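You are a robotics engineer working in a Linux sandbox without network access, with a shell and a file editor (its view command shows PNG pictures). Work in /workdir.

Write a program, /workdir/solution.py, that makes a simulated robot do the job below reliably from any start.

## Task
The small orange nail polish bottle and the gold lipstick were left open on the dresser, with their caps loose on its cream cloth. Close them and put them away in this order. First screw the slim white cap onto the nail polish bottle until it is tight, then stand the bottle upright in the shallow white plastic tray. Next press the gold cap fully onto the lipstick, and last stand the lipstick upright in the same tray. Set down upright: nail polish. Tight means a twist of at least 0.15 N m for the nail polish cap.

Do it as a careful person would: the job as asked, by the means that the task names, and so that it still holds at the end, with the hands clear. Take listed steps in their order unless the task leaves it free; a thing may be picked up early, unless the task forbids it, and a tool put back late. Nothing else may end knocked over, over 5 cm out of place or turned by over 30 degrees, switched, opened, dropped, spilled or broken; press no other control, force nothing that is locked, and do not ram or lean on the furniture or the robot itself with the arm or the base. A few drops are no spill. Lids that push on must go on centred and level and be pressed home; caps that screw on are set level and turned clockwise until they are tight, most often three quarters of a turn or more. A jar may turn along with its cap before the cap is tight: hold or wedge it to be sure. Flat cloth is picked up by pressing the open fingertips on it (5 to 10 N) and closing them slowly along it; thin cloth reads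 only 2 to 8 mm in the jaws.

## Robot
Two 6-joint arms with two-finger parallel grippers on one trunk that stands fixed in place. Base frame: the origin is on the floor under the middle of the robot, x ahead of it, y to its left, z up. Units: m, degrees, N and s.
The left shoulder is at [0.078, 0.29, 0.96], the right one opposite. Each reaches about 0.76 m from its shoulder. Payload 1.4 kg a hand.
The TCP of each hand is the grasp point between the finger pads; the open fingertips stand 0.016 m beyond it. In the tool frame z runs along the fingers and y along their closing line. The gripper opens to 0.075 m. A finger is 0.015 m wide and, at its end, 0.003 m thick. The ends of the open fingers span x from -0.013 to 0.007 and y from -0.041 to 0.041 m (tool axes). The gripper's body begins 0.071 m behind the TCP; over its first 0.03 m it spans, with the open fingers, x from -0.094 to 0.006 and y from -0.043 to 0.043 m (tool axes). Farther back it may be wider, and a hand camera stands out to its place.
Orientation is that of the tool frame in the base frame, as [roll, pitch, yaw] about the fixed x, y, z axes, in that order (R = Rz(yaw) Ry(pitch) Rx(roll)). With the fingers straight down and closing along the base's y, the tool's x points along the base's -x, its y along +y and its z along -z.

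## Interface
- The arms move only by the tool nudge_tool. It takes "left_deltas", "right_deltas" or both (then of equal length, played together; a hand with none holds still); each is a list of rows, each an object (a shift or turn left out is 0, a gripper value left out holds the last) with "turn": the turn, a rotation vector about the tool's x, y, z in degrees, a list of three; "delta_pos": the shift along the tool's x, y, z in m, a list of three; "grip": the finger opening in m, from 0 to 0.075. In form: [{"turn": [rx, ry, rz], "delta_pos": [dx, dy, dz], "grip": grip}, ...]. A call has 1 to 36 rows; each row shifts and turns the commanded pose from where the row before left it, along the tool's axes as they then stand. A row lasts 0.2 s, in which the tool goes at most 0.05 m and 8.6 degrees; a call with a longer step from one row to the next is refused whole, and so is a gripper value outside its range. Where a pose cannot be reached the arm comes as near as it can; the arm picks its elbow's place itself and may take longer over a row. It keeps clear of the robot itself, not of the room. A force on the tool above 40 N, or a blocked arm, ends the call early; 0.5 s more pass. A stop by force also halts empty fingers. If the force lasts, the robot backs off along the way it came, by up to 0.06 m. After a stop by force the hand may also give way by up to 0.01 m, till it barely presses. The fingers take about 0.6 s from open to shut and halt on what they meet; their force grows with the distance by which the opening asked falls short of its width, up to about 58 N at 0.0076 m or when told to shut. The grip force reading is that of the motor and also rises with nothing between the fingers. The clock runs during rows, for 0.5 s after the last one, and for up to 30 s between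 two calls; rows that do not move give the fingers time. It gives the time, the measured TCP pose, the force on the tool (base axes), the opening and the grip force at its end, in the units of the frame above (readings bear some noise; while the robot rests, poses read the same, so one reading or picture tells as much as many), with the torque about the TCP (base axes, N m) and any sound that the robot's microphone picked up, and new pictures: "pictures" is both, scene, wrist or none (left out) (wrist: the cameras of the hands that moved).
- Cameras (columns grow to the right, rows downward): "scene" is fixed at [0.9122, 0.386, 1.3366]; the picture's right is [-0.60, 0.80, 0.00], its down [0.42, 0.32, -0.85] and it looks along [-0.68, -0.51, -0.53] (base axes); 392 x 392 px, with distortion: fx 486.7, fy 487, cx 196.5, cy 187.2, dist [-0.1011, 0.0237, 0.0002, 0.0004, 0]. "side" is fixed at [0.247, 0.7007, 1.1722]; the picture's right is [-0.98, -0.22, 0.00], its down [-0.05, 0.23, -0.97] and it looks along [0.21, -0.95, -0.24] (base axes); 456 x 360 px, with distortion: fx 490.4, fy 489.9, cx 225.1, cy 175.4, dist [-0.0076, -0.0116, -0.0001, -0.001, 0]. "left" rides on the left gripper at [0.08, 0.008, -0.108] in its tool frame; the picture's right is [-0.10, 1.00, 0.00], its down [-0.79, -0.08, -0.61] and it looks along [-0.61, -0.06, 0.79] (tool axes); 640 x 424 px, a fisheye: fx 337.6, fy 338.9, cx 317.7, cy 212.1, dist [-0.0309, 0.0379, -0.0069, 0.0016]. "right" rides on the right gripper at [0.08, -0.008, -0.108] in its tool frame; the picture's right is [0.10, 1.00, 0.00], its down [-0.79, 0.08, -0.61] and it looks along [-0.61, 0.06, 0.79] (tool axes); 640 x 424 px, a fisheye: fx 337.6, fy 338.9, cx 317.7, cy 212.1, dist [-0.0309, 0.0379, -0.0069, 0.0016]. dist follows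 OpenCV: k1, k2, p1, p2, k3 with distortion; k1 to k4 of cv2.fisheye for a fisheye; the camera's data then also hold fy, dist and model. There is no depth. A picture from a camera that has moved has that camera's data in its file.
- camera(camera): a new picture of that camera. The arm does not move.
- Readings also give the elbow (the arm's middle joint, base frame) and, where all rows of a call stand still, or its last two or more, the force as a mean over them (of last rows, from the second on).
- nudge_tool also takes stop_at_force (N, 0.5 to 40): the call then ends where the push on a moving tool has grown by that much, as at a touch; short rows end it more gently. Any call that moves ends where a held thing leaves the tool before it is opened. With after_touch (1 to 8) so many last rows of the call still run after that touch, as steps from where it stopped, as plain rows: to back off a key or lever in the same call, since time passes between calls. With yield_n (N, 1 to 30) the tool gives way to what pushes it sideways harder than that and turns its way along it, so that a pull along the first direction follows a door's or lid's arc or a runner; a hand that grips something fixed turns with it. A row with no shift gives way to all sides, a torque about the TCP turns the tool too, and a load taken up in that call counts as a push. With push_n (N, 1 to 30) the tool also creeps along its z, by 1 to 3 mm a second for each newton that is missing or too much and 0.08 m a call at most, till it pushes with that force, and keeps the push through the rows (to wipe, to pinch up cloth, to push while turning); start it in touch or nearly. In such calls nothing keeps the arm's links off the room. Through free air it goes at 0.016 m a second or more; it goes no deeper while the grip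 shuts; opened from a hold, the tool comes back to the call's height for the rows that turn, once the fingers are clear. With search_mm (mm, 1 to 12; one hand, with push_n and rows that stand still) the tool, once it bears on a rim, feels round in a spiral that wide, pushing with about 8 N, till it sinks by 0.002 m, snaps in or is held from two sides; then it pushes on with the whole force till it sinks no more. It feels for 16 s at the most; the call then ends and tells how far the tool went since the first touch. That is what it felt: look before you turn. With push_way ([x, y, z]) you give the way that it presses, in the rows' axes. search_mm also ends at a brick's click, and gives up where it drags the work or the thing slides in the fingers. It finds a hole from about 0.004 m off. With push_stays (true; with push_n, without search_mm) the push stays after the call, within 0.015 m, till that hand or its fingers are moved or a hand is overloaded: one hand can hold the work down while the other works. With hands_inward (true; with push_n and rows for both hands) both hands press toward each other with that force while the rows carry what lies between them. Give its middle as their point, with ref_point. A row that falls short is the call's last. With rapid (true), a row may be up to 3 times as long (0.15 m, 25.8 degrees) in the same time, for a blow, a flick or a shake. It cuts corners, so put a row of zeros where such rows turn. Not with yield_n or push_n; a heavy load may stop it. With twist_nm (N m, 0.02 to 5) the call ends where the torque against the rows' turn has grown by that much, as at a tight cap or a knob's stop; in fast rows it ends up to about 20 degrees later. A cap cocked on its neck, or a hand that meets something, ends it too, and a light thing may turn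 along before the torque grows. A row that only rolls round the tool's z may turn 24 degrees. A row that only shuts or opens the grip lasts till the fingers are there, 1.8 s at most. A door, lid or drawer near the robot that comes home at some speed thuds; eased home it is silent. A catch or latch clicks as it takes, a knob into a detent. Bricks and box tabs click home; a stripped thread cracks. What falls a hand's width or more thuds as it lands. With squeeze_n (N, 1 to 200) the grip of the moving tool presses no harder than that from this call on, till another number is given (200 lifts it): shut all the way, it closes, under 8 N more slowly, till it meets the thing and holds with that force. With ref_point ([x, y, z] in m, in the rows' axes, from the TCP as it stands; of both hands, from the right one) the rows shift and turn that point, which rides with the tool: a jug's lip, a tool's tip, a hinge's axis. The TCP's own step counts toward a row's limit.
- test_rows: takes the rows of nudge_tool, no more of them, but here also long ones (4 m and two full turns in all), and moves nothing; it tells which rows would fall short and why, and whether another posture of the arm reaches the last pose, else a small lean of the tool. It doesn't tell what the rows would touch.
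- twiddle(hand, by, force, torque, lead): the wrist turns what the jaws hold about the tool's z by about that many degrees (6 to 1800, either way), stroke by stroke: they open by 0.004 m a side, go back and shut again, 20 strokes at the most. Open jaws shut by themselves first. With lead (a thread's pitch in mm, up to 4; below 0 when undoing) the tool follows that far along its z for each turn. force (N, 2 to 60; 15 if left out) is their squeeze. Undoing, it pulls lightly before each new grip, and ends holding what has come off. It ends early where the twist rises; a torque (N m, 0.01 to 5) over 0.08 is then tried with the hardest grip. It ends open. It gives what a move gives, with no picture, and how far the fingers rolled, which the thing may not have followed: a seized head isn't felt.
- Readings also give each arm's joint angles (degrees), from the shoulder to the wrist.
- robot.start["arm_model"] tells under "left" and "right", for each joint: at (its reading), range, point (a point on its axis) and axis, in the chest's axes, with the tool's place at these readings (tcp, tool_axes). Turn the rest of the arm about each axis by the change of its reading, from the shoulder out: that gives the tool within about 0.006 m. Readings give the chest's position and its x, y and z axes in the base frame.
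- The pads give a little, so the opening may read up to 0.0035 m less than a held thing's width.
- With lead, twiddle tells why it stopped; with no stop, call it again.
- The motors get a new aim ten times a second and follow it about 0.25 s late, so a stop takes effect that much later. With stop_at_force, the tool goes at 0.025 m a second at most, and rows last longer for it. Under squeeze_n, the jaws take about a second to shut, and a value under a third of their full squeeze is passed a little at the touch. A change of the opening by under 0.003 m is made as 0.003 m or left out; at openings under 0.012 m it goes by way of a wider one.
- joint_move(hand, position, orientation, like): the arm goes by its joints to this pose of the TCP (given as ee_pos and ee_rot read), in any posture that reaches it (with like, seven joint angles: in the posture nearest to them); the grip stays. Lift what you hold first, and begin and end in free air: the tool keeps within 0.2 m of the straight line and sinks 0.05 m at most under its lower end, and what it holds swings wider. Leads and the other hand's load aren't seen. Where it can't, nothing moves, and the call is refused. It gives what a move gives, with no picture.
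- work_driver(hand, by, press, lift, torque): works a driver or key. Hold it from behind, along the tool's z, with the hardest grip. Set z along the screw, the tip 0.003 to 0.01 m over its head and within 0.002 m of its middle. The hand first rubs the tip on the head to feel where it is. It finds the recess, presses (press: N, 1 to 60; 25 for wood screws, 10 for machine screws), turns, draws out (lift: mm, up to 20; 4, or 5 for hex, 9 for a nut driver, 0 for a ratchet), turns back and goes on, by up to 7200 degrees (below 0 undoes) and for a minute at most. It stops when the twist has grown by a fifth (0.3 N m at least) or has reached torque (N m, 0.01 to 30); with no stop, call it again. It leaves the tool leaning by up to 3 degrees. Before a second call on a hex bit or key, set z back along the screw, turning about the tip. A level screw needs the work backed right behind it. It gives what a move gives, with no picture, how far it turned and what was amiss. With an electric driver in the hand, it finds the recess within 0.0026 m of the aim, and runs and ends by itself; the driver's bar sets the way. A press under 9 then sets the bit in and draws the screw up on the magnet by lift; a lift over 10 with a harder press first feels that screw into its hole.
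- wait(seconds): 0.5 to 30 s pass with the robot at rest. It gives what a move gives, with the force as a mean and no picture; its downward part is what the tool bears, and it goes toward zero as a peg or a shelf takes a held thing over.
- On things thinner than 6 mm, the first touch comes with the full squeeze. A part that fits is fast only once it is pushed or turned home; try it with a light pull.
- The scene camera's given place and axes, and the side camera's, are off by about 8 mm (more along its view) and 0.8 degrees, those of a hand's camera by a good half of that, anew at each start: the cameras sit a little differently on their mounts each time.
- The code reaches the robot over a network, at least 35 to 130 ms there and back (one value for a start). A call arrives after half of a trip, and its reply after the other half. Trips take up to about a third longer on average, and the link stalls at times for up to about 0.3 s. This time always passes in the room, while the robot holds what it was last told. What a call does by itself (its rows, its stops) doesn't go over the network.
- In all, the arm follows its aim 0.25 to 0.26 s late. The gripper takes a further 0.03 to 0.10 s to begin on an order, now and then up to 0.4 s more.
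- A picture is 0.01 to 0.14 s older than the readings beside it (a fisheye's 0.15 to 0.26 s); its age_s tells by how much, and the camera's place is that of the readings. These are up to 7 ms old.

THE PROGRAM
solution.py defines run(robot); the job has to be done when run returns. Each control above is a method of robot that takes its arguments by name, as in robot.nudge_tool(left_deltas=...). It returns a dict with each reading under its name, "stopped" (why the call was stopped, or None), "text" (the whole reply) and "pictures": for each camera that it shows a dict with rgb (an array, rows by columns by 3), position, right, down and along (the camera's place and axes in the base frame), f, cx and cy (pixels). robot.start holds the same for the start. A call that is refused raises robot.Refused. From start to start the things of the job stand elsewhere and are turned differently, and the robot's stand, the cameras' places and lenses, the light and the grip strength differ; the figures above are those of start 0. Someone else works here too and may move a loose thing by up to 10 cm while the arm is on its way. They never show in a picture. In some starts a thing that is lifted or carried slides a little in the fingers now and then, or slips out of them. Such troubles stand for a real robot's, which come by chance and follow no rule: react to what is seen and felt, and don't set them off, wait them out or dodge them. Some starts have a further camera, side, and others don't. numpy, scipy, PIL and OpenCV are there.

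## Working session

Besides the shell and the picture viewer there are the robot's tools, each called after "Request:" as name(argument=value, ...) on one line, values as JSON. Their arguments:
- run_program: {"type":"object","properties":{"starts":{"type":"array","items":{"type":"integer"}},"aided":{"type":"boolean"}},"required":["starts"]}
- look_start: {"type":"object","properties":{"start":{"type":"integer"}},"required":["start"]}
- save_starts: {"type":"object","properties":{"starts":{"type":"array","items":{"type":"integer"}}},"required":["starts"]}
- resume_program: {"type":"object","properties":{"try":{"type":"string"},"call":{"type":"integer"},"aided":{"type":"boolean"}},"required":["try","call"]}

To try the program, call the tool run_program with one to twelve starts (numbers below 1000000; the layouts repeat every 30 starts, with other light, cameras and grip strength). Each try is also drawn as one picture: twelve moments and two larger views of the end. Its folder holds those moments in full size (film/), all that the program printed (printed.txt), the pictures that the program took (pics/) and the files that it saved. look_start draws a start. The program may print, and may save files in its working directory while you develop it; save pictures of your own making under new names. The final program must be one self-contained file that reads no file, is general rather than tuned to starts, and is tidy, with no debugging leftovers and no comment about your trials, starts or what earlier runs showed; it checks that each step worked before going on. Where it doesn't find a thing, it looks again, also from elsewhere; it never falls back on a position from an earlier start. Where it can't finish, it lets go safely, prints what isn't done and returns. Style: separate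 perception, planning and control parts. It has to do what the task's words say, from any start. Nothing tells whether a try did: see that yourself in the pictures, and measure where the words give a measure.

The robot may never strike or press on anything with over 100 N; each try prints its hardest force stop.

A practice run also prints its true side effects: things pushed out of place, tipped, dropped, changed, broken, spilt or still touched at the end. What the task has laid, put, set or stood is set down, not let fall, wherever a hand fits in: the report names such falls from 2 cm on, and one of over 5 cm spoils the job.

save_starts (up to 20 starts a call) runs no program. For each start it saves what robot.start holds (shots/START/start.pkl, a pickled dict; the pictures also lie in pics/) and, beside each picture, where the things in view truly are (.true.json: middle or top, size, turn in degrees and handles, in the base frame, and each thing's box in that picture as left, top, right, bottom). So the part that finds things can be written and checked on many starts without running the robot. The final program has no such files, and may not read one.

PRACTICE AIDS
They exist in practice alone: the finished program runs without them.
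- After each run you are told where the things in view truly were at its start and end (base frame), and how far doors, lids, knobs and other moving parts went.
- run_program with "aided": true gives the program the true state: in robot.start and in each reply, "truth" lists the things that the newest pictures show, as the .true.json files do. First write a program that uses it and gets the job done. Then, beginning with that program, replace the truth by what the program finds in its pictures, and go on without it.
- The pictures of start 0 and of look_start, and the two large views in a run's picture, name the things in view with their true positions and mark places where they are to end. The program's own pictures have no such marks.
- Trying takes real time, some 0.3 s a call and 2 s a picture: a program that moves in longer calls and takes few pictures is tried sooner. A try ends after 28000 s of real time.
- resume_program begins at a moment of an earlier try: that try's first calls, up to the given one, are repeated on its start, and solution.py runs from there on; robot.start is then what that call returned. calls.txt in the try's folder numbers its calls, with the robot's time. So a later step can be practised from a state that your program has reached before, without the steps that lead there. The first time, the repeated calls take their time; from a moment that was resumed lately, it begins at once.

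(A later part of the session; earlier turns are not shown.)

Request:
run_program(starts=[267,268,269,270,271,272,273,274,275,276,277,278], aided=false)

```text
start 267: the program ran to its end; ended at 414 s after 289 calls; force stops 0; side effects: none; picture: runs/042_start267/film.png
truly, at the start (base frame, m): nail polish middle [0.499, 0.072, 0.824], turned 12.0 degrees; pod tray top [0.423, -0.046, 0.806], turned 48.0 degrees; lipstick middle [0.604, 0.007, 0.835], turned -42.0 degrees; music box winding key middle [0.437, -0.149, 0.842], turned to -0.0 degrees (shut 0.0, open 360.0); pod tray middle [0.423, -0.046, 0.819], turned 48.0 degrees; music box swan middle [0.511, -0.177, 0.915], turned to 0.1 degrees (shut 0.0, open 360.0); music box middle [0.512, -0.179, 0.835], turned -112.0 degrees; nail polish cap middle [0.608, 0.191, 0.818], turned -42.0 degrees; silk flower basket middle [0.635, -0.176, 0.961], turned -42.0 degrees; lipstick cap middle [0.683, 0.125, 0.824], turned -42.0 degrees
truly, at the end (base frame, m): nail polish middle [0.4, -0.074, 0.828], turned 68.0 degrees; pod tray top [0.423, -0.046, 0.806], turned 48.0 degrees; lipstick middle [0.451, -0.024, 0.839], turned -55.0 degrees; nail polish cap middle [0.4, -0.074, 0.859], turned 90.0 degrees; music box winding key middle [0.437, -0.149, 0.842], turned to 0.0 degrees (shut 0.0, open 360.0); music box swan middle [0.511, -0.177, 0.915], turned to 0.1 degrees (shut 0.0, open 360.0); pod tray middle [0.423, -0.046, 0.819], turned 48.0 degrees; lipstick cap middle [0.451, -0.024, 0.855], turned -68.0 degrees; music box middle [0.512, -0.179, 0.835], turned -112.0 degrees; silk flower basket middle [0.636, -0.176, 0.961], turned -42.0 degrees
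truly, parts that move: music box winding key turns from 0 (shut) to 360 (open) degrees: -0 at the start, -0 to -0 on the way, 0 at the end; music box swan turns from 0 (shut) to 360 (open) degrees: 0.1 at the start, 0.1 to 0.1 on the way, 0.1 at the end; dresser lamp knob turns from 0 (shut) to 90 (open) degrees: 0 at the start, 0 to 0 on the way, 0 at the end; dresser top right drawer slides from 0 (shut) to 349 (open) mm: 0 at the start, 0 to 0 on the way, 0 at the end; dresser top left drawer slides from 0 (shut) to 349 (open) mm: 0 at the start, 0 to 0 on the way, 0 at the end
Trying to screw the white cap tight: stopped in row 6 (left hand): the held thing left the tool; the commanded pose is now the measured one
Done.

start 268: the program ran to its end; ended at 343 s after 235 calls; force stops 0; side effects: none; picture: runs/042_start268/film.png
truly, at the start (base frame, m): nail polish middle [0.449, 0.04, 0.824], turned -80.0 degrees; pod tray top [0.367, -0.076, 0.806], turned 47.0 degrees; lipstick middle [0.549, -0.026, 0.835], turned -43.0 degrees; pod tray middle [0.367, -0.076, 0.819], turned 47.0 degrees; music box winding key middle [0.379, -0.179, 0.842], turned to -0.0 degrees (shut 0.0, open 360.0); music box swan middle [0.453, -0.208, 0.915], turned to 0.1 degrees (shut 0.0, open 360.0); music box middle [0.454, -0.21, 0.835], turned -113.0 degrees; nail polish cap middle [0.555, 0.159, 0.818], turned -43.0 degrees; lipstick cap middle [0.629, 0.091, 0.824], turned -43.0 degrees; silk flower basket middle [0.577, -0.21, 0.961], turned -43.0 degrees
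truly, at the end (base frame, m): nail polish middle [0.345, -0.103, 0.828], turned -51.0 degrees; pod tray top [0.367, -0.076, 0.806], turned 47.0 degrees; lipstick middle [0.394, -0.053, 0.839], turned -56.0 degrees; nail polish cap middle [0.345, -0.103, 0.859], turned 65.0 degrees; music box winding key middle [0.379, -0.179, 0.842], turned to -0.0 degrees (shut 0.0, open 360.0); music box swan middle [0.453, -0.208, 0.915], turned to 0.1 degrees (shut 0.0, open 360.0); lipstick cap middle [0.394, -0.053, 0.855], turned -68.0 degrees; pod tray middle [0.367, -0.076, 0.819], turned 47.0 degrees; music box middle [0.454, -0.21, 0.835], turned -113.0 degrees; silk flower basket middle [0.577, -0.21, 0.961], turned -43.0 degrees
truly, parts that move: music box winding key turns from 0 (shut) to 360 (open) degrees: -0 at the start, -0 to -0 on the way, -0 at the end; music box swan turns from 0 (shut) to 360 (open) degrees: 0.1 at the start, 0.1 to 0.1 on the way, 0.1 at the end; dresser lamp knob turns from 0 (shut) to 90 (open) degrees: 0 at the start, 0 to 0 on the way, 0 at the end; dresser top right drawer slides from 0 (shut) to 349 (open) mm: 0 at the start, 0 to 0 on the way, 0 at the end; dresser top left drawer slides from 0 (shut) to 349 (open) mm: 0 at the start, 0 to 0 on the way, 0 at the end
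Done.

start 269: the program ran to its end; ended at 405 s after 275 calls; force stops 0; side effects: none; picture: runs/042_start269/film.png
truly, at the start (base frame, m): nail polish middle [0.5, 0.038, 0.824], turned -143.0 degrees; pod tray top [0.386, -0.073, 0.806], turned 41.0 degrees; lipstick middle [0.572, -0.042, 0.835], turned -49.0 degrees; music box swan middle [0.458, -0.214, 0.915], turned to 0.1 degrees (shut 0.0, open 360.0); music box winding key middle [0.387, -0.177, 0.842], turned to -0.0 degrees (shut 0.0, open 360.0); pod tray middle [0.386, -0.073, 0.819], turned 41.0 degrees; music box middle [0.459, -0.216, 0.835], turned -119.0 degrees; silk flower basket middle [0.581, -0.228, 0.961], turned -49.0 degrees; nail polish cap middle [0.598, 0.14, 0.818], turned -49.0 degrees
truly, at the end (base frame, m): nail polish middle [0.361, -0.097, 0.828], turned -122.0 degrees; lipstick middle [0.415, -0.054, 0.839], turned -61.0 degrees; nail polish cap middle [0.361, -0.097, 0.859], turned 54.0 degrees; music box winding key middle [0.387, -0.177, 0.842], turned to -0.0 degrees (shut 0.0, open 360.0); music box swan middle [0.458, -0.214, 0.915], turned to 0.1 degrees (shut 0.0, open 360.0); lipstick cap middle [0.415, -0.054, 0.855], turned -72.0 degrees; pod tray middle [0.386, -0.073, 0.819], turned 41.0 degrees; music box middle [0.459, -0.216, 0.835], turned -119.0 degrees; silk flower basket middle [0.581, -0.228, 0.961], turned -49.0 degrees
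truly, parts that move: music box swan turns from 0 (shut) to 360 (open) degrees: 0.1 at the start, 0.1 to 0.1 on the way, 0.1 at the end; music box winding key turns from 0 (shut) to 360 (open) degrees: -0 at the start, -0 to -0 on the way, -0 at the end; dresser lamp knob turns from 0 (shut) to 90 (open) degrees: 0 at the start, 0 to 0 on the way, 0 at the end; dresser top right drawer slides from 0 (shut) to 349 (open) mm: 0 at the start, 0 to 0 on the way, 0 at the end
Done.

start 270: the program ran to its end; ended at 372 s after 248 calls; force stops 0; side effects: none; picture: runs/042_start270/film.png
truly, at the start (base frame, m): nail polish middle [0.498, 0.042, 0.824], turned 34.0 degrees; pod tray top [0.376, -0.111, 0.806], turned -146.0 degrees; lipstick middle [0.57, -0.04, 0.835], turned -131.0 degrees; pod tray middle [0.376, -0.111, 0.819], turned -146.0 degrees; music box winding key middle [0.403, -0.202, 0.842], turned to -0.0 degrees (shut 0.0, open 360.0); music box swan middle [0.474, -0.236, 0.915], turned to 0.1 degrees (shut 0.0, open 360.0); music box middle [0.476, -0.238, 0.835], turned -117.0 degrees; nail polish cap middle [0.604, 0.122, 0.818], turned -47.0 degrees; lipstick cap middle [0.672, 0.049, 0.824], turned -47.0 degrees; silk flower basket middle [0.598, -0.247, 0.961], turned -47.0 degrees
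truly, at the end (base frame, m): nail polish middle [0.348, -0.134, 0.828], turned 51.0 degrees; pod tray top [0.376, -0.111, 0.806], turned -146.0 degrees; lipstick middle [0.408, -0.093, 0.839], turned -148.0 degrees; nail polish cap middle [0.348, -0.134, 0.859], turned 52.0 degrees; music box winding key middle [0.403, -0.202, 0.842], turned to -0.0 degrees (shut 0.0, open 360.0); lipstick cap middle [0.408, -0.093, 0.855], turned -72.0 degrees; pod tray middle [0.376, -0.111, 0.819], turned -146.0 degrees; music box swan middle [0.475, -0.236, 0.915], turned to 0.1 degrees (shut 0.0, open 360.0); music box middle [0.476, -0.238, 0.835], turned -117.0 degrees; silk flower basket middle [0.598, -0.247, 0.961], turned -47.0 degrees
truly, parts that move: music box winding key turns from 0 (shut) to 360 (open) degrees: -0 at the start, -0 to -0 on the way, -0 at the end; music box swan turns from 0 (shut) to 360 (open) degrees: 0.1 at the start, 0.1 to 0.1 on the way, 0.1 at the end; dresser lamp knob turns from 0 (shut) to 90 (open) degrees: 0 at the start, 0 to 0 on the way, 0 at the end; dresser top right drawer slides from 0 (shut) to 349 (open) mm: 0 at the start, 0 to 0 on the way, 0 at the end; dresser top left drawer slides from 0 (shut) to 349 (open) mm: 0 at the start, 0 to 0 on the way, 0 at the end
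Done.

start 271: the program ran to its end; ended at 460 s after 281 calls; force stops 0; side effects: none; picture: runs/042_start271/film.png
truly, at the start (base frame, m): nail polish middle [0.477, -0.027, 0.824], turned 153.0 degrees; pod tray top [0.383, -0.135, 0.806], turned 42.0 degrees; lipstick middle [0.569, -0.102, 0.835], turned -48.0 degrees; music box winding key middle [0.386, -0.238, 0.842], turned to -0.0 degrees (shut 0.0, open 360.0); pod tray middle [0.383, -0.135, 0.819], turned 42.0 degrees; music box swan middle [0.456, -0.275, 0.915], turned to 0.1 degrees (shut 0.0, open 360.0); music box middle [0.457, -0.276, 0.835], turned -118.0 degrees; silk flower basket middle [0.58, -0.288, 0.961], turned -48.0 degrees; nail polish cap middle [0.593, 0.081, 0.818], turned -48.0 degrees; lipstick cap middle [0.66, 0.007, 0.824], turned -48.0 degrees
truly, at the end (base frame, m): nail polish middle [0.359, -0.162, 0.828], turned -169.0 degrees; pod tray top [0.383, -0.135, 0.806], turned 42.0 degrees; lipstick middle [0.413, -0.114, 0.839], turned -60.0 degrees; nail polish cap middle [0.359, -0.162, 0.859], turned 63.0 degrees; music box winding key middle [0.386, -0.238, 0.842], turned to -0.0 degrees (shut 0.0, open 360.0); lipstick cap middle [0.413, -0.114, 0.855], turned -92.0 degrees; music box swan middle [0.456, -0.275, 0.915], turned to 0.1 degrees (shut 0.0, open 360.0); pod tray middle [0.383, -0.135, 0.819], turned 42.0 degrees; music box middle [0.457, -0.276, 0.835], turned -118.0 degrees; silk flower basket middle [0.58, -0.288, 0.961], turned -48.0 degrees
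truly, parts that move: music box winding key turns from 0 (shut) to 360 (open) degrees: -0 at the start, -0 to -0 on the way, -0 at the end; music box swan turns from 0 (shut) to 360 (open) degrees: 0.1 at the start, 0.1 to 0.1 on the way, 0.1 at the end; dresser lamp knob turns from 0 (shut) to 90 (open) degrees: 0 at the start, 0 to 0 on the way, 0 at the end; dresser top right drawer slides from 0 (shut) to 349 (open) mm: 0 at the start, 0 to 0 on the way, 0 at the end; dresser top left drawer slides from 0 (shut) to 349 (open) mm: 0 at the start, 0 to 0 on the way, 0 at the end
Trying to screw the white cap tight: stopped in row 6 (left hand): the held thing left the tool; the commanded pose is now the measured one
Done.

start 272: the program ran to its end; ended at 313 s after 219 calls; force stops 0; side effects: none; picture: runs/042_start272/film.png
truly, at the start (base frame, m): nail polish middle [0.519, 0.122, 0.824], turned -22.0 degrees; pod tray top [0.444, -0.028, 0.806], turned 51.0 degrees; lipstick middle [0.575, 0.016, 0.835], turned 19.0 degrees; music box winding key middle [0.462, -0.13, 0.842], turned to -0.0 degrees (shut 0.0, open 360.0); pod tray middle [0.444, -0.028, 0.819], turned 51.0 degrees; music box swan middle [0.537, -0.155, 0.915], turned to 0.1 degrees (shut 0.0, open 360.0); music box middle [0.538, -0.157, 0.835], turned -109.0 degrees; nail polish cap middle [0.619, 0.217, 0.818], turned -39.0 degrees
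truly, at the end (base frame, m): nail polish middle [0.425, -0.059, 0.828], turned -16.0 degrees; pod tray top [0.444, -0.028, 0.806], turned 51.0 degrees; lipstick middle [0.475, -0.001, 0.839], turned 11.0 degrees; nail polish cap middle [0.425, -0.059, 0.859], turned 53.0 degrees; music box winding key middle [0.462, -0.13, 0.842], turned to 0.0 degrees (shut 0.0, open 360.0); music box swan middle [0.537, -0.155, 0.915], turned to 0.1 degrees (shut 0.0, open 360.0); lipstick cap middle [0.475, -0.001, 0.855], turned -62.0 degrees; pod tray middle [0.444, -0.028, 0.819], turned 51.0 degrees; music box middle [0.538, -0.157, 0.835], turned -109.0 degrees
truly, parts that move: music box winding key turns from 0 (shut) to 360 (open) degrees: -0 at the start, -0 to -0 on the way, 0 at the end; music box swan turns from 0 (shut) to 360 (open) degrees: 0.1 at the start, 0.1 to 0.1 on the way, 0.1 at the end; dresser lamp knob turns from 0 (shut) to 90 (open) degrees: 0 at the start, 0 to 0 on the way, 0 at the end; dresser top right drawer slides from 0 (shut) to 349 (open) mm: 0 at the start, 0 to 0 on the way, 0 at the end; dresser top left drawer slides from 0 (shut) to 349 (open) mm: 0 at the start, 0 to 0 on the way, 0 at the end
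Done.

start 273: the program ran to its end; ended at 417 s after 277 calls; force stops 0; side effects: none; picture: runs/042_start273/film.png
truly, at the start (base frame, m): nail polish middle [0.468, -0.054, 0.824], turned 11.0 degrees; pod tray top [0.378, -0.152, 0.806], turned 39.0 degrees; lipstick middle [0.566, -0.13, 0.835], turned -51.0 degrees; music box winding key middle [0.375, -0.256, 0.842], turned to -0.0 degrees (shut 0.0, open 360.0); music box swan middle [0.443, -0.296, 0.915], turned to 0.1 degrees (shut 0.0, open 360.0); pod tray middle [0.378, -0.152, 0.819], turned 39.0 degrees; music box middle [0.444, -0.298, 0.835], turned -121.0 degrees; silk flower basket middle [0.566, -0.316, 0.961], turned -51.0 degrees; nail polish cap middle [0.599, 0.051, 0.818], turned -51.0 degrees
truly, at the end (base frame, m): nail polish middle [0.351, -0.178, 0.828], turned 20.0 degrees; pod tray top [0.378, -0.153, 0.806], turned 39.0 degrees; lipstick middle [0.409, -0.133, 0.839], turned -67.0 degrees; nail polish cap middle [0.351, -0.178, 0.859], turned 36.0 degrees; music box winding key middle [0.375, -0.256, 0.842], turned to -0.0 degrees (shut 0.0, open 360.0); lipstick cap middle [0.409, -0.133, 0.855], turned -73.0 degrees; pod tray middle [0.378, -0.153, 0.819], turned 39.0 degrees; music box swan middle [0.443, -0.296, 0.915], turned to 0.1 degrees (shut 0.0, open 360.0); music box middle [0.444, -0.298, 0.835], turned -121.0 degrees; silk flower basket middle [0.566, -0.316, 0.961], turned -51.0 degrees
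truly, parts that move: music box winding key turns from 0 (shut) to 360 (open) degrees: -0 at the start, -0 to -0 on the way, -0 at the end; music box swan turns from 0 (shut) to 360 (open) degrees: 0.1 at the start, 0.1 to 0.1 on the way, 0.1 at the end; dresser lamp knob turns from 0 (shut) to 90 (open) degrees: 0 at the start, 0 to 0 on the way, 0 at the end; dresser top right drawer slides from 0 (shut) to 349 (open) mm: 0 at the start, 0 to 0 on the way, 0 at the end; dresser top left drawer slides from 0 (shut) to 349 (open) mm: 0 at the start, 0 to 0 on the way, 0 at the end
Done.

start 274: the program ran to its end; ended at 352 s after 239 calls; force stops 0; side effects: none; picture: runs/042_start274/film.png
truly, at the start (base frame, m): nail polish middle [0.47, 0.039, 0.824], turned 7.0 degrees; pod tray top [0.4, -0.075, 0.806], turned 48.0 degrees; lipstick middle [0.581, -0.022, 0.835], turned -42.0 degrees; music box winding key middle [0.414, -0.177, 0.842], turned to -0.0 degrees (shut 0.0, open 360.0); pod tray middle [0.4, -0.075, 0.819], turned 48.0 degrees; music box swan middle [0.488, -0.206, 0.915], turned to 0.1 degrees (shut 0.0, open 360.0); music box middle [0.489, -0.207, 0.835], turned -112.0 degrees; nail polish cap middle [0.584, 0.163, 0.818], turned -42.0 degrees; silk flower basket middle [0.612, -0.205, 0.961], turned -42.0 degrees; lipstick cap middle [0.659, 0.096, 0.824], turned -42.0 degrees
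truly, at the end (base frame, m): nail polish middle [0.377, -0.102, 0.828], turned 30.0 degrees; pod tray top [0.4, -0.075, 0.806], turned 48.0 degrees; lipstick middle [0.427, -0.053, 0.839], turned -53.0 degrees; nail polish cap middle [0.377, -0.102, 0.859], turned 58.0 degrees; music box winding key middle [0.414, -0.177, 0.842], turned to -0.0 degrees (shut 0.0, open 360.0); music box swan middle [0.488, -0.206, 0.915], turned to 0.1 degrees (shut 0.0, open 360.0); lipstick cap middle [0.427, -0.053, 0.855], turned -66.0 degrees; pod tray middle [0.4, -0.075, 0.819], turned 48.0 degrees; music box middle [0.489, -0.207, 0.835], turned -112.0 degrees; silk flower basket middle [0.612, -0.205, 0.961], turned -42.0 degrees
truly, parts that move: music box winding key turns from 0 (shut) to 360 (open) degrees: -0 at the start, -0 to -0 on the way, -0 at the end; music box swan turns from 0 (shut) to 360 (open) degrees: 0.1 at the start, 0.1 to 0.1 on the way, 0.1 at the end; dresser lamp knob turns from 0 (shut) to 90 (open) degrees: 0 at the start, 0 to 0 on the way, 0 at the end; dresser top right drawer slides from 0 (shut) to 349 (open) mm: 0 at the start, 0 to 0 on the way, 0 at the end; dresser top left drawer slides from 0 (shut) to 349 (open) mm: 0 at the start, 0 to 0 on the way, 0 at the end
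Done.

start 275: the program ran to its end; ended at 456 s after 317 calls; force stops 0; side effects: none; picture: runs/042_start275/film.png
truly, at the start (base frame, m): nail polish middle [0.475, 0.013, 0.824], turned -119.0 degrees; pod tray top [0.38, -0.104, 0.806], turned 39.0 degrees; lipstick middle [0.544, -0.068, 0.835], turned 141.0 degrees; music box winding key middle [0.377, -0.208, 0.842], turned to -0.0 degrees (shut 0.0, open 360.0); music box swan middle [0.446, -0.248, 0.915], turned to 0.1 degrees (shut 0.0, open 360.0); pod tray middle [0.38, -0.104, 0.819], turned 39.0 degrees; music box middle [0.447, -0.25, 0.835], turned -121.0 degrees; silk flower basket middle [0.568, -0.268, 0.961], turned -51.0 degrees; nail polish cap middle [0.602, 0.099, 0.818], turned -51.0 degrees; lipstick cap middle [0.664, 0.022, 0.824], turned -51.0 degrees
truly, at the end (base frame, m): nail polish middle [0.352, -0.127, 0.828], turned -97.0 degrees; pod tray top [0.38, -0.104, 0.806], turned 39.0 degrees; lipstick middle [0.41, -0.086, 0.839], turned 130.0 degrees; nail polish cap middle [0.352, -0.127, 0.859], turned 55.0 degrees; music box winding key middle [0.377, -0.208, 0.842], turned to -0.0 degrees (shut 0.0, open 360.0); music box swan middle [0.446, -0.248, 0.915], turned to 0.1 degrees (shut 0.0, open 360.0); lipstick cap middle [0.41, -0.086, 0.855], turned -74.0 degrees; pod tray middle [0.38, -0.104, 0.819], turned 39.0 degrees; music box middle [0.447, -0.25, 0.835], turned -121.0 degrees; silk flower basket middle [0.568, -0.268, 0.961], turned -51.0 degrees
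truly, parts that move: music box winding key turns from 0 (shut) to 360 (open) degrees: -0 at the start, -0 to -0 on the way, -0 at the end; music box swan turns from 0 (shut) to 360 (open) degrees: 0.1 at the start, 0.1 to 0.1 on the way, 0.1 at the end; dresser lamp knob turns from 0 (shut) to 90 (open) degrees: 0 at the start, 0 to 0 on the way, 0 at the end; dresser top right drawer slides from 0 (shut) to 349 (open) mm: 0 at the start, 0 to 0 on the way, 0 at the end
Done.

start 276: the program ran to its end; ended at 375 s after 260 calls; force stops 0; side effects: none; picture: runs/042_start276/film.png
truly, at the start (base frame, m): nail polish middle [0.474, -0.018, 0.824], turned 49.0 degrees; pod tray top [0.402, -0.145, 0.806], turned 43.0 degrees; lipstick middle [0.572, -0.072, 0.835], turned 108.0 degrees; music box winding key middle [0.407, -0.249, 0.842], turned to -0.0 degrees (shut 0.0, open 360.0); pod tray middle [0.402, -0.145, 0.819], turned 43.0 degrees; music box swan middle [0.478, -0.283, 0.915], turned to 0.1 degrees (shut 0.0, open 360.0); music box middle [0.479, -0.285, 0.835], turned -117.0 degrees; silk flower basket middle [0.602, -0.293, 0.961], turned -47.0 degrees; nail polish cap middle [0.605, 0.076, 0.818], turned -47.0 degrees
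truly, at the end (base frame, m): nail polish middle [0.378, -0.174, 0.828], turned 72.0 degrees; pod tray top [0.402, -0.145, 0.806], turned 43.0 degrees; lipstick middle [0.429, -0.124, 0.839], turned 96.0 degrees; nail polish cap middle [0.378, -0.174, 0.859], turned 50.0 degrees; music box winding key middle [0.407, -0.249, 0.842], turned to 0.0 degrees (shut 0.0, open 360.0); lipstick cap middle [0.429, -0.124, 0.855], turned -69.0 degrees; pod tray middle [0.402, -0.145, 0.819], turned 43.0 degrees; music box swan middle [0.478, -0.283, 0.915], turned to 0.1 degrees (shut 0.0, open 360.0); music box middle [0.479, -0.285, 0.835], turned -117.0 degrees; silk flower basket middle [0.602, -0.293, 0.961], turned -47.0 degrees
truly, parts that move: music box winding key turns from 0 (shut) to 360 (open) degrees: -0 at the start, -0 to -0 on the way, 0 at the end; music box swan turns from 0 (shut) to 360 (open) degrees: 0.1 at the start, 0.1 to 0.1 on the way, 0.1 at the end; dresser lamp knob turns from 0 (shut) to 90 (open) degrees: 0 at the start, 0 to 0 on the way, 0 at the end; dresser top right drawer slides from 0 (shut) to 349 (open) mm: 0 at the start, 0 to 0 on the way, 0 at the end
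Done.

start 277: the program ran to its end; ended at 357 s after 252 calls; force stops 0; side effects: none; picture: runs/042_start277/film.png
truly, at the start (base frame, m): nail polish middle [0.504, 0.094, 0.824], turned -174.0 degrees; pod tray top [0.388, -0.049, 0.806], turned 48.0 degrees; lipstick middle [0.532, 0.001, 0.835], turned 139.0 degrees; music box winding key middle [0.402, -0.151, 0.842], turned to -0.0 degrees (shut 0.0, open 360.0); pod tray middle [0.388, -0.049, 0.819], turned 48.0 degrees; music box swan middle [0.476, -0.18, 0.915], turned to 0.1 degrees (shut 0.0, open 360.0); music box middle [0.477, -0.182, 0.835], turned -112.0 degrees; nail polish cap middle [0.574, 0.188, 0.818], turned -42.0 degrees; lipstick cap middle [0.648, 0.121, 0.824], turned -42.0 degrees; silk flower basket middle [0.6, -0.18, 0.961], turned -42.0 degrees
truly, at the end (base frame, m): nail polish middle [0.366, -0.077, 0.828], turned -158.0 degrees; pod tray top [0.388, -0.049, 0.806], turned 48.0 degrees; lipstick middle [0.414, -0.025, 0.839], turned 130.0 degrees; nail polish cap middle [0.366, -0.077, 0.859], turned 55.0 degrees; music box winding key middle [0.402, -0.151, 0.842], turned to -0.0 degrees (shut 0.0, open 360.0); music box swan middle [0.476, -0.18, 0.915], turned to 0.1 degrees (shut 0.0, open 360.0); pod tray middle [0.388, -0.049, 0.819], turned 48.0 degrees; lipstick cap middle [0.414, -0.025, 0.855], turned -67.0 degrees; music box middle [0.477, -0.182, 0.835], turned -112.0 degrees; silk flower basket middle [0.6, -0.18, 0.961], turned -42.0 degrees
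truly, parts that move: music box winding key turns from 0 (shut) to 360 (open) degrees: -0 at the start, -0 to -0 on the way, -0 at the end; music box swan turns from 0 (shut) to 360 (open) degrees: 0.1 at the start, 0.1 to 0.1 on the way, 0.1 at the end; dresser lamp knob turns from 0 (shut) to 90 (open) degrees: 0 at the start, 0 to 0 on the way, 0 at the end; dresser top right drawer slides from 0 (shut) to 349 (open) mm: 0 at the start, 0 to 0 on the way, 0 at the end
Done.

start 278: the program ran to its end; ended at 386 s after 242 calls; force stops 0; side effects: none; picture: runs/042_start278/film.png
truly, at the start (base frame, m): nail polish middle [0.525, 0.061, 0.824], turned -152.0 degrees; pod tray top [0.371, -0.064, 0.806], turned 40.0 degrees; lipstick middle [0.553, -0.025, 0.835], turned 119.0 degrees; music box winding key middle [0.398, -0.16, 0.842], turned to -0.0 degrees (shut 0.0, open 360.0); pod tray middle [0.371, -0.064, 0.819], turned 40.0 degrees; music box swan middle [0.467, -0.199, 0.915], turned to 0.1 degrees (shut 0.0, open 360.0); music box middle [0.468, -0.201, 0.835], turned -120.0 degrees; nail polish cap middle [0.618, 0.151, 0.818], turned -50.0 degrees; silk flower basket middle [0.59, -0.217, 0.961], turned -50.0 degrees
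truly, at the end (base frame, m): nail polish middle [0.346, -0.087, 0.828], turned -136.0 degrees; pod tray top [0.371, -0.064, 0.806], turned 40.0 degrees; lipstick middle [0.402, -0.044, 0.839], turned 107.0 degrees; nail polish cap middle [0.346, -0.087, 0.859], turned 52.0 degrees; music box winding key middle [0.398, -0.16, 0.842], turned to -0.0 degrees (shut 0.0, open 360.0); music box swan middle [0.467, -0.199, 0.915], turned to 0.1 degrees (shut 0.0, open 360.0); lipstick cap middle [0.402, -0.044, 0.855], turned -76.0 degrees; pod tray middle [0.371, -0.064, 0.819], turned 40.0 degrees; music box middle [0.468, -0.201, 0.835], turned -120.0 degrees; silk flower basket middle [0.59, -0.217, 0.961], turned -50.0 degrees
truly, parts that move: music box winding key turns from 0 (shut) to 360 (open) degrees: -0 at the start, -0 to -0 on the way, -0 at the end; music box swan turns from 0 (shut) to 360 (open) degrees: 0.1 at the start, 0.1 to 0.1 on the way, 0.1 at the end; dresser lamp knob turns from 0 (shut) to 90 (open) degrees: 0 at the start, 0 to 0 on the way, 0 at the end; dresser top right drawer slides from 0 (shut) to 349 (open) mm: 0 at the start, 0 to 0 on the way, 0 at the end
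Done.
```

```bash
cd /workdir && ls runs/042_start267 && sed -n 1,400p src/6_job.py
```

```text
calls.txt
film
film.png
pics
printed.txt
solution.py
# =============================================================================
# The job
# =============================================================================

class Skills:
    """Looking for things, taking them and setting them down, each checked by eye."""

    def __init__(self, robot):
        self.tracker = Tracker(robot.start)
        self.eyes = Eyes(robot, self.tracker)
        self.right, self.left = self.hands = [Hand(robot, self.tracker, side) for side in (RIGHT, LEFT)]
        self.troubles, self.dropped = 0, set()

    def plan(self, hand, **options):
        return Planner(self.tracker, hand.side, **options)

    def with_cap(self, name):
        return [name] + self.tracker.load(name)

    def other(self, hand):
        return self.left if hand is self.right else self.right

    def nearer(self, point):
        return min(self.hands, key=lambda hand: np.linalg.norm(hand.arm.base - point))

    def holder(self, name):
        return next((hand for hand in self.hands if name in self.tracker.load(hand.side)), None)

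    def go(self, hand, goal):
        hand.travel(self.plan(hand).route(goal))

    def rest(self, hand):
        self.go(hand, self.plan(hand).resting())
        hand.open_wide()

    def look_on(self, watcher, point, tool):
        """Let one hand's camera watch a point from the side, where the other hand works at the pose tool."""
        azimuth = hand_azimuth(tool) - np.sign(watcher.arm.base[1]) * 100 * DEG
        watcher.open_wide()
        planner = self.plan(watcher, other_goal=shifted(tool, UP * 0.05))
        self.go(watcher, planner.watch(point, azimuth, 0.12, 0.07, 45 * DEG))

    def unknown(self):
        return [name for name in (*SOLIDS, TRAY, FRONT) if name not in self.tracker.things]

    def lose(self, name):
        """Note that a thing has to be looked for anew."""
        if self.holder(name):
            self.dropped.add(name)
        self.tracker.seat(name, TABLE, 0, spread(2, 2, 0, 0, 0, 0))
        self.eyes.lost.add(name)

    def whole(self, name):
        """The thing itself, or the base that it sits on."""
        return BASES[name] if self.tracker.carrier(name) in SOLIDS else name

    def survey(self):
        """Find all things, the tray and the dresser's front edge, and learn the errors of both arms."""
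        eyes, tracker = self.eyes, self.tracker
        self.rest(self.right)
        for count, goal in enumerate(self.plan(self.left).overlooks() * 2, 1):
            self.go(self.left, goal)
            eyes.look(LEFT)
            eyes.find_missed()
            if count >= 4 and tracker.solids:
                if TRAY not in tracker.things:
                    eyes.find_tray()
                if FRONT not in tracker.things:
                    eyes.find_front()
            if not self.unknown():
                planner, point = self.plan(self.right), tracker[BOTTLE][:3, 3]
                self.go(self.right, planner.watch(point, planner.outward(point), 0.19, 0.17, 20 * DEG))
                eyes.look(RIGHT)
                return
        raise Trouble("cannot find the " + " and the ".join(self.unknown()))

    def look_round(self, hand, point):
        """Look down on a point from several sides, and make sure of the tray if that is near."""
        for goal in self.plan(hand).views_down(point):
            self.go(hand, goal)
            self.eyes.look(hand.side)
        if self.tracker.is_over_tray(point, 0.04) and not self.eyes.sees_tray():
            self.eyes.find_tray()

    def inspect(self, name, point):
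        """Tell whether a lost thing is near a point, and see how it stands or lies there."""
        eyes, tracker, hand = self.eyes, self.tracker, self.nearer(point)
        self.rest(self.other(hand))
        hand.open_wide()
        eyes.views = []
        self.look_round(hand, np.r_[point[:2], tracker.table_height + 0.015])
        found = eyes.find(name, fallen=True)
        if found and not is_upright(tracker[name]):
            self.look_round(hand, tracker.middle(name))
        self.rest(hand)
        return found

    def look_for(self, name):
        """Search for a lost thing where it was, then from afar, and last in the tray, whose walls may hide it."""
        def likely_places():
            yield self.tracker.middle(name)
            for goal in self.plan(self.left).overlooks():
                self.go(self.left, goal)
                self.eyes.look(LEFT)
                if (where := self.eyes.seek(name, fallen=True)) is not None:
                    yield where[:3, 3]
            yield self.tracker[TRAY][:3, 3]

        if not any(self.inspect(name, point) for point in likely_places()):
            raise Trouble(f"cannot find the {name}")

    def handle(self, name):
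        """The part by which a fallen thing is stood up; a closed lipstick can only be gripped by its cap."""
        return name if name == BOTTLE else self.with_cap(name)[-1]

    def choose_grasp(self, name, part):
        """The hand, its pose and its crowding for taking a fallen thing by one of its parts."""
        choices = []
        for hand in self.hands:
            planner = self.plan(hand, opening=Planner.fallen_opening(part), work=self.with_cap(name))
            cost, *grasp = planner.fallen_grasp(part, to_stand=part == self.handle(name))
            choices.append((cost - 0.2 * (hand is self.hands[self.troubles % 2]), hand, *grasp))
        return min(choices, key=itemgetter(0))[1:]

    def stand_up(self, name):
        """Stand a fallen thing on the cloth; if it lies the wrong way for that, lay it down better.

        A bottle whose body leaves no room for the fingers is first lifted out by its cap.
        """
        for hand in self.hands:
            self.put_aside(hand)
            self.rest(hand)
        part, top = self.handle(name), self.with_cap(name)[-1]
        hand, tool, crowding = self.choose_grasp(name, part)
        if part != top and crowding > 0.65 and (by_top := self.choose_grasp(name, top))[2] < crowding - 0.15:
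            part, (hand, tool, _) = top, by_top
        if tool is None:
            raise NoWay(f"the fallen {name} is out of reach")
        self.take(hand, name, tool, Planner.fallen_opening(part), 45)
        hand.lift(0.045)
        if part != self.handle(name):
            self.lay_down(hand, name)
        self.put_aside(hand)

    def locate(self, name):
        """Have a thing stand free: set it down, look for it if it is lost, and stand it up if it has fallen over."""
        if self.holder(name):
            self.put_aside(self.holder(name))
        for _ in range(5):
            if not is_upright(self.tracker[name]):
                self.lose(name)
            if name in self.eyes.lost:
                self.look_for(name)
            if is_upright(self.tracker[name]):
                return
            self.stand_up(name)
        raise Trouble(f"the {name} does not stand")

    def sees(self, name, *hands):
        """Whether these hands' cameras show a thing, or the cap on it, where it is expected."""
        return bool({seen for hand in hands for seen in self.eyes.look(hand.side)} & set(self.with_cap(name)))

    def confirm(self, name, *hands):
        """Look at a thing; it has to be where it is expected, or still to be felt between the fingers."""
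        if not self.sees(name, *hands):
            self.tracker.loosen(name, spread(4, 4, 1, 1, 1, 0) * (self.tracker.carrier(name) not in SOLIDS))
            if not self.sees(name, *hands) and not (self.holder(name) and self.holder(name).is_holding):
                self.lose(self.whole(name))
                raise Trouble(f"the {name} is not where it was")

    def take(self, hand, name, tool, opening, squeeze, watcher=None):
        """Close in on a thing by eye and grip it or its cap; tool is the planned pose."""
        tracker, watcher = self.tracker, watcher or hand
        grasp = inverse(tracker[name]) @ tool
        hand.grip(opening)
        self.go(hand, shifted(backed(tool, Planner.STAND_OFF), UP * 0.015))
        for distance, step in ((0.03, 10 * MM), (0, 5 * MM)):
            self.confirm(name, watcher)
            hand.settle(backed(tracker[name] @ grasp, distance), step, 1 * MM, 2)
        self.eyes.look(watcher.side)
        if np.linalg.norm(difference(hand.pose, tracker[name] @ grasp)[:3]) > 1.2 * MM:
            hand.settle(tracker[name] @ grasp, 5 * MM, 1 * MM)
        parts = [name] + [cap for cap in tracker.load(name) if (inverse(tracker[cap]) @ hand.pose)[2, 3] > 0]
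        self.shut(hand, parts[-1], squeeze)
        tracker.pinch(name, hand.side)
        self.eyes.look(watcher.side)

    def shut(self, hand, name, squeeze):
        if not -7 * MM < hand.grip(0, squeeze) - 2 * SOLIDS[name].radius < 1.2 * MM:
            if not self.holder(name):
                self.lose(self.whole(name))
            raise Trouble(f"the fingers missed the {name}")

    def pick(self, hand, name, height, pitch, squeeze, then_to=None):
        self.put_aside(hand)
        self.locate(name)
        opening = 2 * SOLIDS[name].radius + 0.022
        tool = self.plan(hand, opening=opening, work=self.with_cap(name)).grasp(
            name, height, pitch, then_to, swerve=[0, 15 * DEG, -15 * DEG][self.troubles % 3])
        self.take(hand, name, tool, opening, squeeze)
        hand.hop(shifted(backed(hand.pose, 0.012), UP * 0.012))

    def release(self, hand):
        """Open the fingers and draw them back."""
        hand.grip(min(hand.opening + 0.022, Hand.OPEN))
        hand.draw_back()

    def hover(self, hand, name, feet, height):
        """Bring the held thing over the best of the (cost, point) feet; return that point."""
        tool = self.plan(hand).bring(name, feet, height)
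        foot = (tool @ inverse(hand.pose) @ self.tracker[name])[:3, 3]
        self.go(hand, shifted(tool, UP * height))
        self.confirm(name, hand, self.other(hand))
        return foot

    def touch_down(self, hand, tool):
        """Lower the hand to a pose, and on until its load is felt to rest."""
        hand.settle(shifted(tool, UP * 0.012), 5 * MM, 1.5 * MM, 2)
        goal = hand.pose
        for fall in (0.015, 0.004, 0.004, 0.004):
            goal = shifted(goal, -UP * fall)
            hand.sink(goal, fall, lift_first=False)
            if hand.pose[2, 3] - goal[2, 3] > 3 * MM:
                return
        raise Trouble(f"the {hand.side} hand's load finds nothing to rest on")

    def set_down(self, hand, name, foot):
        """Stand the held thing on a point below it, and let go."""
        tracker = self.tracker
        self.touch_down(hand, held_upright(hand.pose, tracker[name], foot, hand_azimuth(hand.pose)))
        tracker.seat(name, TABLE, foot[2] - tracker.table_height, spread(2, 2, 0, 0, 0, 0))
        tracker.loosen(name, spread(0, 0, 1.5, 0, 0, 0))
        self.dropped.discard(name)
        self.release(hand)
        self.confirm(name, hand, self.other(hand))

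    def lay_down(self, hand, name):
        tool = self.plan(hand).lay(name, self.handle(name))
        self.go(hand, shifted(tool, UP * 0.03))
        self.touch_down(hand, tool)
        self.tracker.hand_over(name, TABLE, spread(3, 3, 1, 3, 3, 0))
        self.release(hand)

    def stand_aside(self, hand, name):
        """Stand the held thing on the cloth; a level hand's camera hangs too low to see that, so the other looks on."""
        foot, watcher = self.hover(hand, name, self.plan(hand).cloth_feet(0.06), 0.025), self.other(hand)
        if self.tracker[hand.side, "camera"][2, 3] < foot[2] + 0.03 and not watcher.is_holding:
            self.look_on(watcher, foot + UP * 0.035, hand.pose)
            self.confirm(name, watcher)
        self.set_down(hand, name, foot)

    def put_aside(self, hand):
        """Put what a hand holds on the cloth, upright if its grip and its reach allow that."""
        for name in self.tracker.load(hand.side)[:1]:
            if can_stand_up(hand.pose, self.tracker[name]):
                with suppress(NoWay):
                    self.stand_aside(hand, name)
            if self.holder(name):
                self.lay_down(hand, name)

    def grips_body(self, hand):
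        """Whether a hand holds the bottle by its wide body."""
        return self.holder(BOTTLE) is hand and hand.opening > 0.02

    def note_slide(self, hand):
        """A bottle that was taken by its body and now feels narrow has slid down and hangs by its cap."""
        bottle = self.tracker[BOTTLE]
        height = place(inverse(bottle), hand.pose[:3, 3])[2]
        if self.holder(BOTTLE) is hand and not self.grips_body(hand) and height < 0.035:
            self.tracker.put(BOTTLE, hand.side, bottle @ pose(UP * (height - 0.062)), spread(3, 3, 9, 4, 4, 0.1))

    def get_clear(self, hand):
        """After a mishap: see what a hand still holds, and take it away from the work."""
        tracker, load = self.tracker, self.tracker.load(hand.side)
        hand.anchor()
        if load:
            hand.grip(0, 45)
            if hand.is_holding:
                self.note_slide(hand)
                return hand.lift(max(0, tracker.table_height + 0.07 - tracker[load[0]][2, 3]))
            self.lose(load[0])
        if hand.squeezing:
            hand.grip(min(hand.opening + 0.012, Hand.OPEN))
        if any(np.linalg.norm(hand.pose[:3, 3] - tracker.middle(name)) < 0.08 for name in tracker.solids):
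            hand.draw_back()
        self.rest(hand)


class Fitting:
    """Lowers the cap in the left hand onto a narrow neck while both cameras watch.

    The arm is coarser than the fit, but a stroke repeats well. So each stroke is
    rehearsed just above the neck and trimmed, and only then carried through.
    """

    # Aims (forward, left) round the neck's middle in mm, against the cameras' own errors.
    AIMS = [(-0.2, 0), (-0.6, 0), (-1, 0), (0.4, 0), (-0.3, 0.5), (-0.3, -0.5), (-1.4, 0), (0.9, 0),
            (-0.9, 0.5), (-0.9, -0.5), (0.3, 0.5), (0.3, -0.5), (-1.9, 0), (1.4, 0)]

    def __init__(self, skills, cap, base, rim):
        """Bring the cap over its base, whose rim is at this height, with the right camera looking on."""
        self.skills, self.eyes, self.tracker, self.hand = skills, skills.eyes, skills.tracker, skills.left
        self.cap, self.base, self.rim, self.trim, self.goal = cap, base, rim, np.zeros(3), None
        foot = self.tracker[base][:3, 3]
        above = foot + UP * (SOLIDS[base].height + 0.025)
        tool = skills.plan(self.hand, work=[base], alone=True).bring(cap, [(0, above)], -0.025)
        self.azimuth = hand_azimuth(tool)
        skills.go(skills.right, skills.plan(skills.right, other_goal=shifted(tool, -UP * 0.03)).watch(
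            foot + UP * rim, self.azimuth + 75 * DEG, 0.1, 0.04, 48 * DEG))
        skills.confirm(base, skills.right)
        self.backdrops = {LEFT: None, RIGHT: self.eyes.views[-1]}
        skills.go(self.hand, tool)
        self.eyes.look(LEFT, (base, cap))
        if self.eyes.missed[base]:
            skills.confirm(base, self.hand)
        self.look()

    @property
    def gap(self):
        """From the base's foot to the cap's mouth."""
        poses = self.tracker.poses()
        return poses[self.cap][:3, 3] - poses[self.base][:3, 3]

    def look(self):
        """Follow the cap and its base with both cameras; tell whether the bottle's neck is bare."""
        unseen, bare = {self.base, self.cap}, False
        for side, backdrop in self.backdrops.items():
            unseen -= set(self.eyes.look(side, (self.base, self.cap), backdrop))
            bare |= self.base == BOTTLE and self.eyes.shows_neck()
        if unseen:
            self.eyes.lost |= unseen - {self.cap}
            raise Trouble(f"the {unseen.pop()} is not where it was")
        return bare

    def rehearse(self, gap, stroke, within):
        for count in range(7):
            foot = self.tracker[self.base][:3, 3] + gap + self.trim
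            self.goal = held_upright(self.hand.pose, self.tracker[self.cap], foot, self.azimuth)
            self.hand.sink(self.goal, stroke)
            if not count:
                self.look()
            miss = self.gap - gap
            self.trim -= max(0.9 / (count + 1), 0.35) * np.clip(miss, -3 * MM, 3 * MM)
            if np.linalg.norm(miss[:2]) < within and abs(miss[2]) < 1.5 * MM:
                break

    def lower(self, height):
        """Carry the last stroke on until the cap's mouth would be at this height."""
        fall = self.gap[2] - height
        self.goal = shifted(self.goal, -UP * fall)
        self.hand.sink(self.goal, fall, lift_first=False)

    def enter(self, stroke):
        """Get the cap's mouth past the rim."""
        for aim in self.AIMS:
            self.rehearse(rotation(UP * self.azimuth) @ [*aim, 2.5] * MM + UP * self.rim, stroke, 0.55 * MM)
            self.lower(self.rim - 4.5 * MM)
            self.tracker.loosen(self.base, spread(1, 1, 0.1, 1, 1, 0))
            if not self.look() and self.gap[2] < self.rim - 2 * MM:
                return
            self.tracker.seat(self.base, TABLE, 0, spread(0.5, 0.5, 0, 0, 0, 0))
            self.tracker.loosen(self.cap, spread(1, 1, 1.5, 0, 0, 0))
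        raise Trouble(f"the {self.cap} does not go onto the {self.base}")


class Job(Skills):
    """The steps of the job, in their order."""

    CAP_SET_ON = 0.0394
    SLEEVE_RIM, CAP_RESTING, CAP_SNAPPED = 0.0495, 0.0275, 0.0263
    # The task's 0.15 N m, plus the wrist's own friction and a margin for the readings' errors.
    TIGHT = 0.15 + 0.06 + 0.07

    PATIENCE = 8

    def __init__(self, robot):
        super().__init__(robot)
        self.closed = set()

    def is_gold_cap_on(self):
        mouth = place(inverse(self.tracker[LIPSTICK]), self.tracker[GOLD_CAP][:3, 3])
        return np.linalg.norm(mouth[:2]) < 8 * MM and mouth[2] < self.SLEEVE_RIM - 5 * MM

    def is_stowed(self, name):
        tracker = self.tracker
        stands = tracker.carrier(name) == TABLE and name not in self.eyes.lost | self.dropped
        return stands and is_upright(tracker[name]) and tracker.is_over_tray(tracker.middle(name))

    def open_steps(self):
        """The steps that are still to do, in their order, as (words, method)."""
        steps = [("find the things", self.survey, lambda: True),
                 ("set the white cap on the nail polish", self.cap_bottle, lambda: self.whole(WHITE_CAP) == BOTTLE),
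                 ("screw the white cap tight", self.screw, lambda: BOTTLE in self.closed),
                 ("stand the nail polish in the tray", self.stow_bottle, lambda: self.is_stowed(BOTTLE)),
                 ("set the gold cap on the lipstick", self.cap_lipstick, self.is_gold_cap_on),
                 ("press the gold cap home", self.press, lambda: LIPSTICK in self.closed),
                 ("stand the lipstick in the tray", self.stow_lipstick, lambda: self.is_stowed(LIPSTICK))]
        return [(words, step) for words, step, is_done in steps if self.unknown() or not is_done()]

    def check_white_cap(self, *hands):
```

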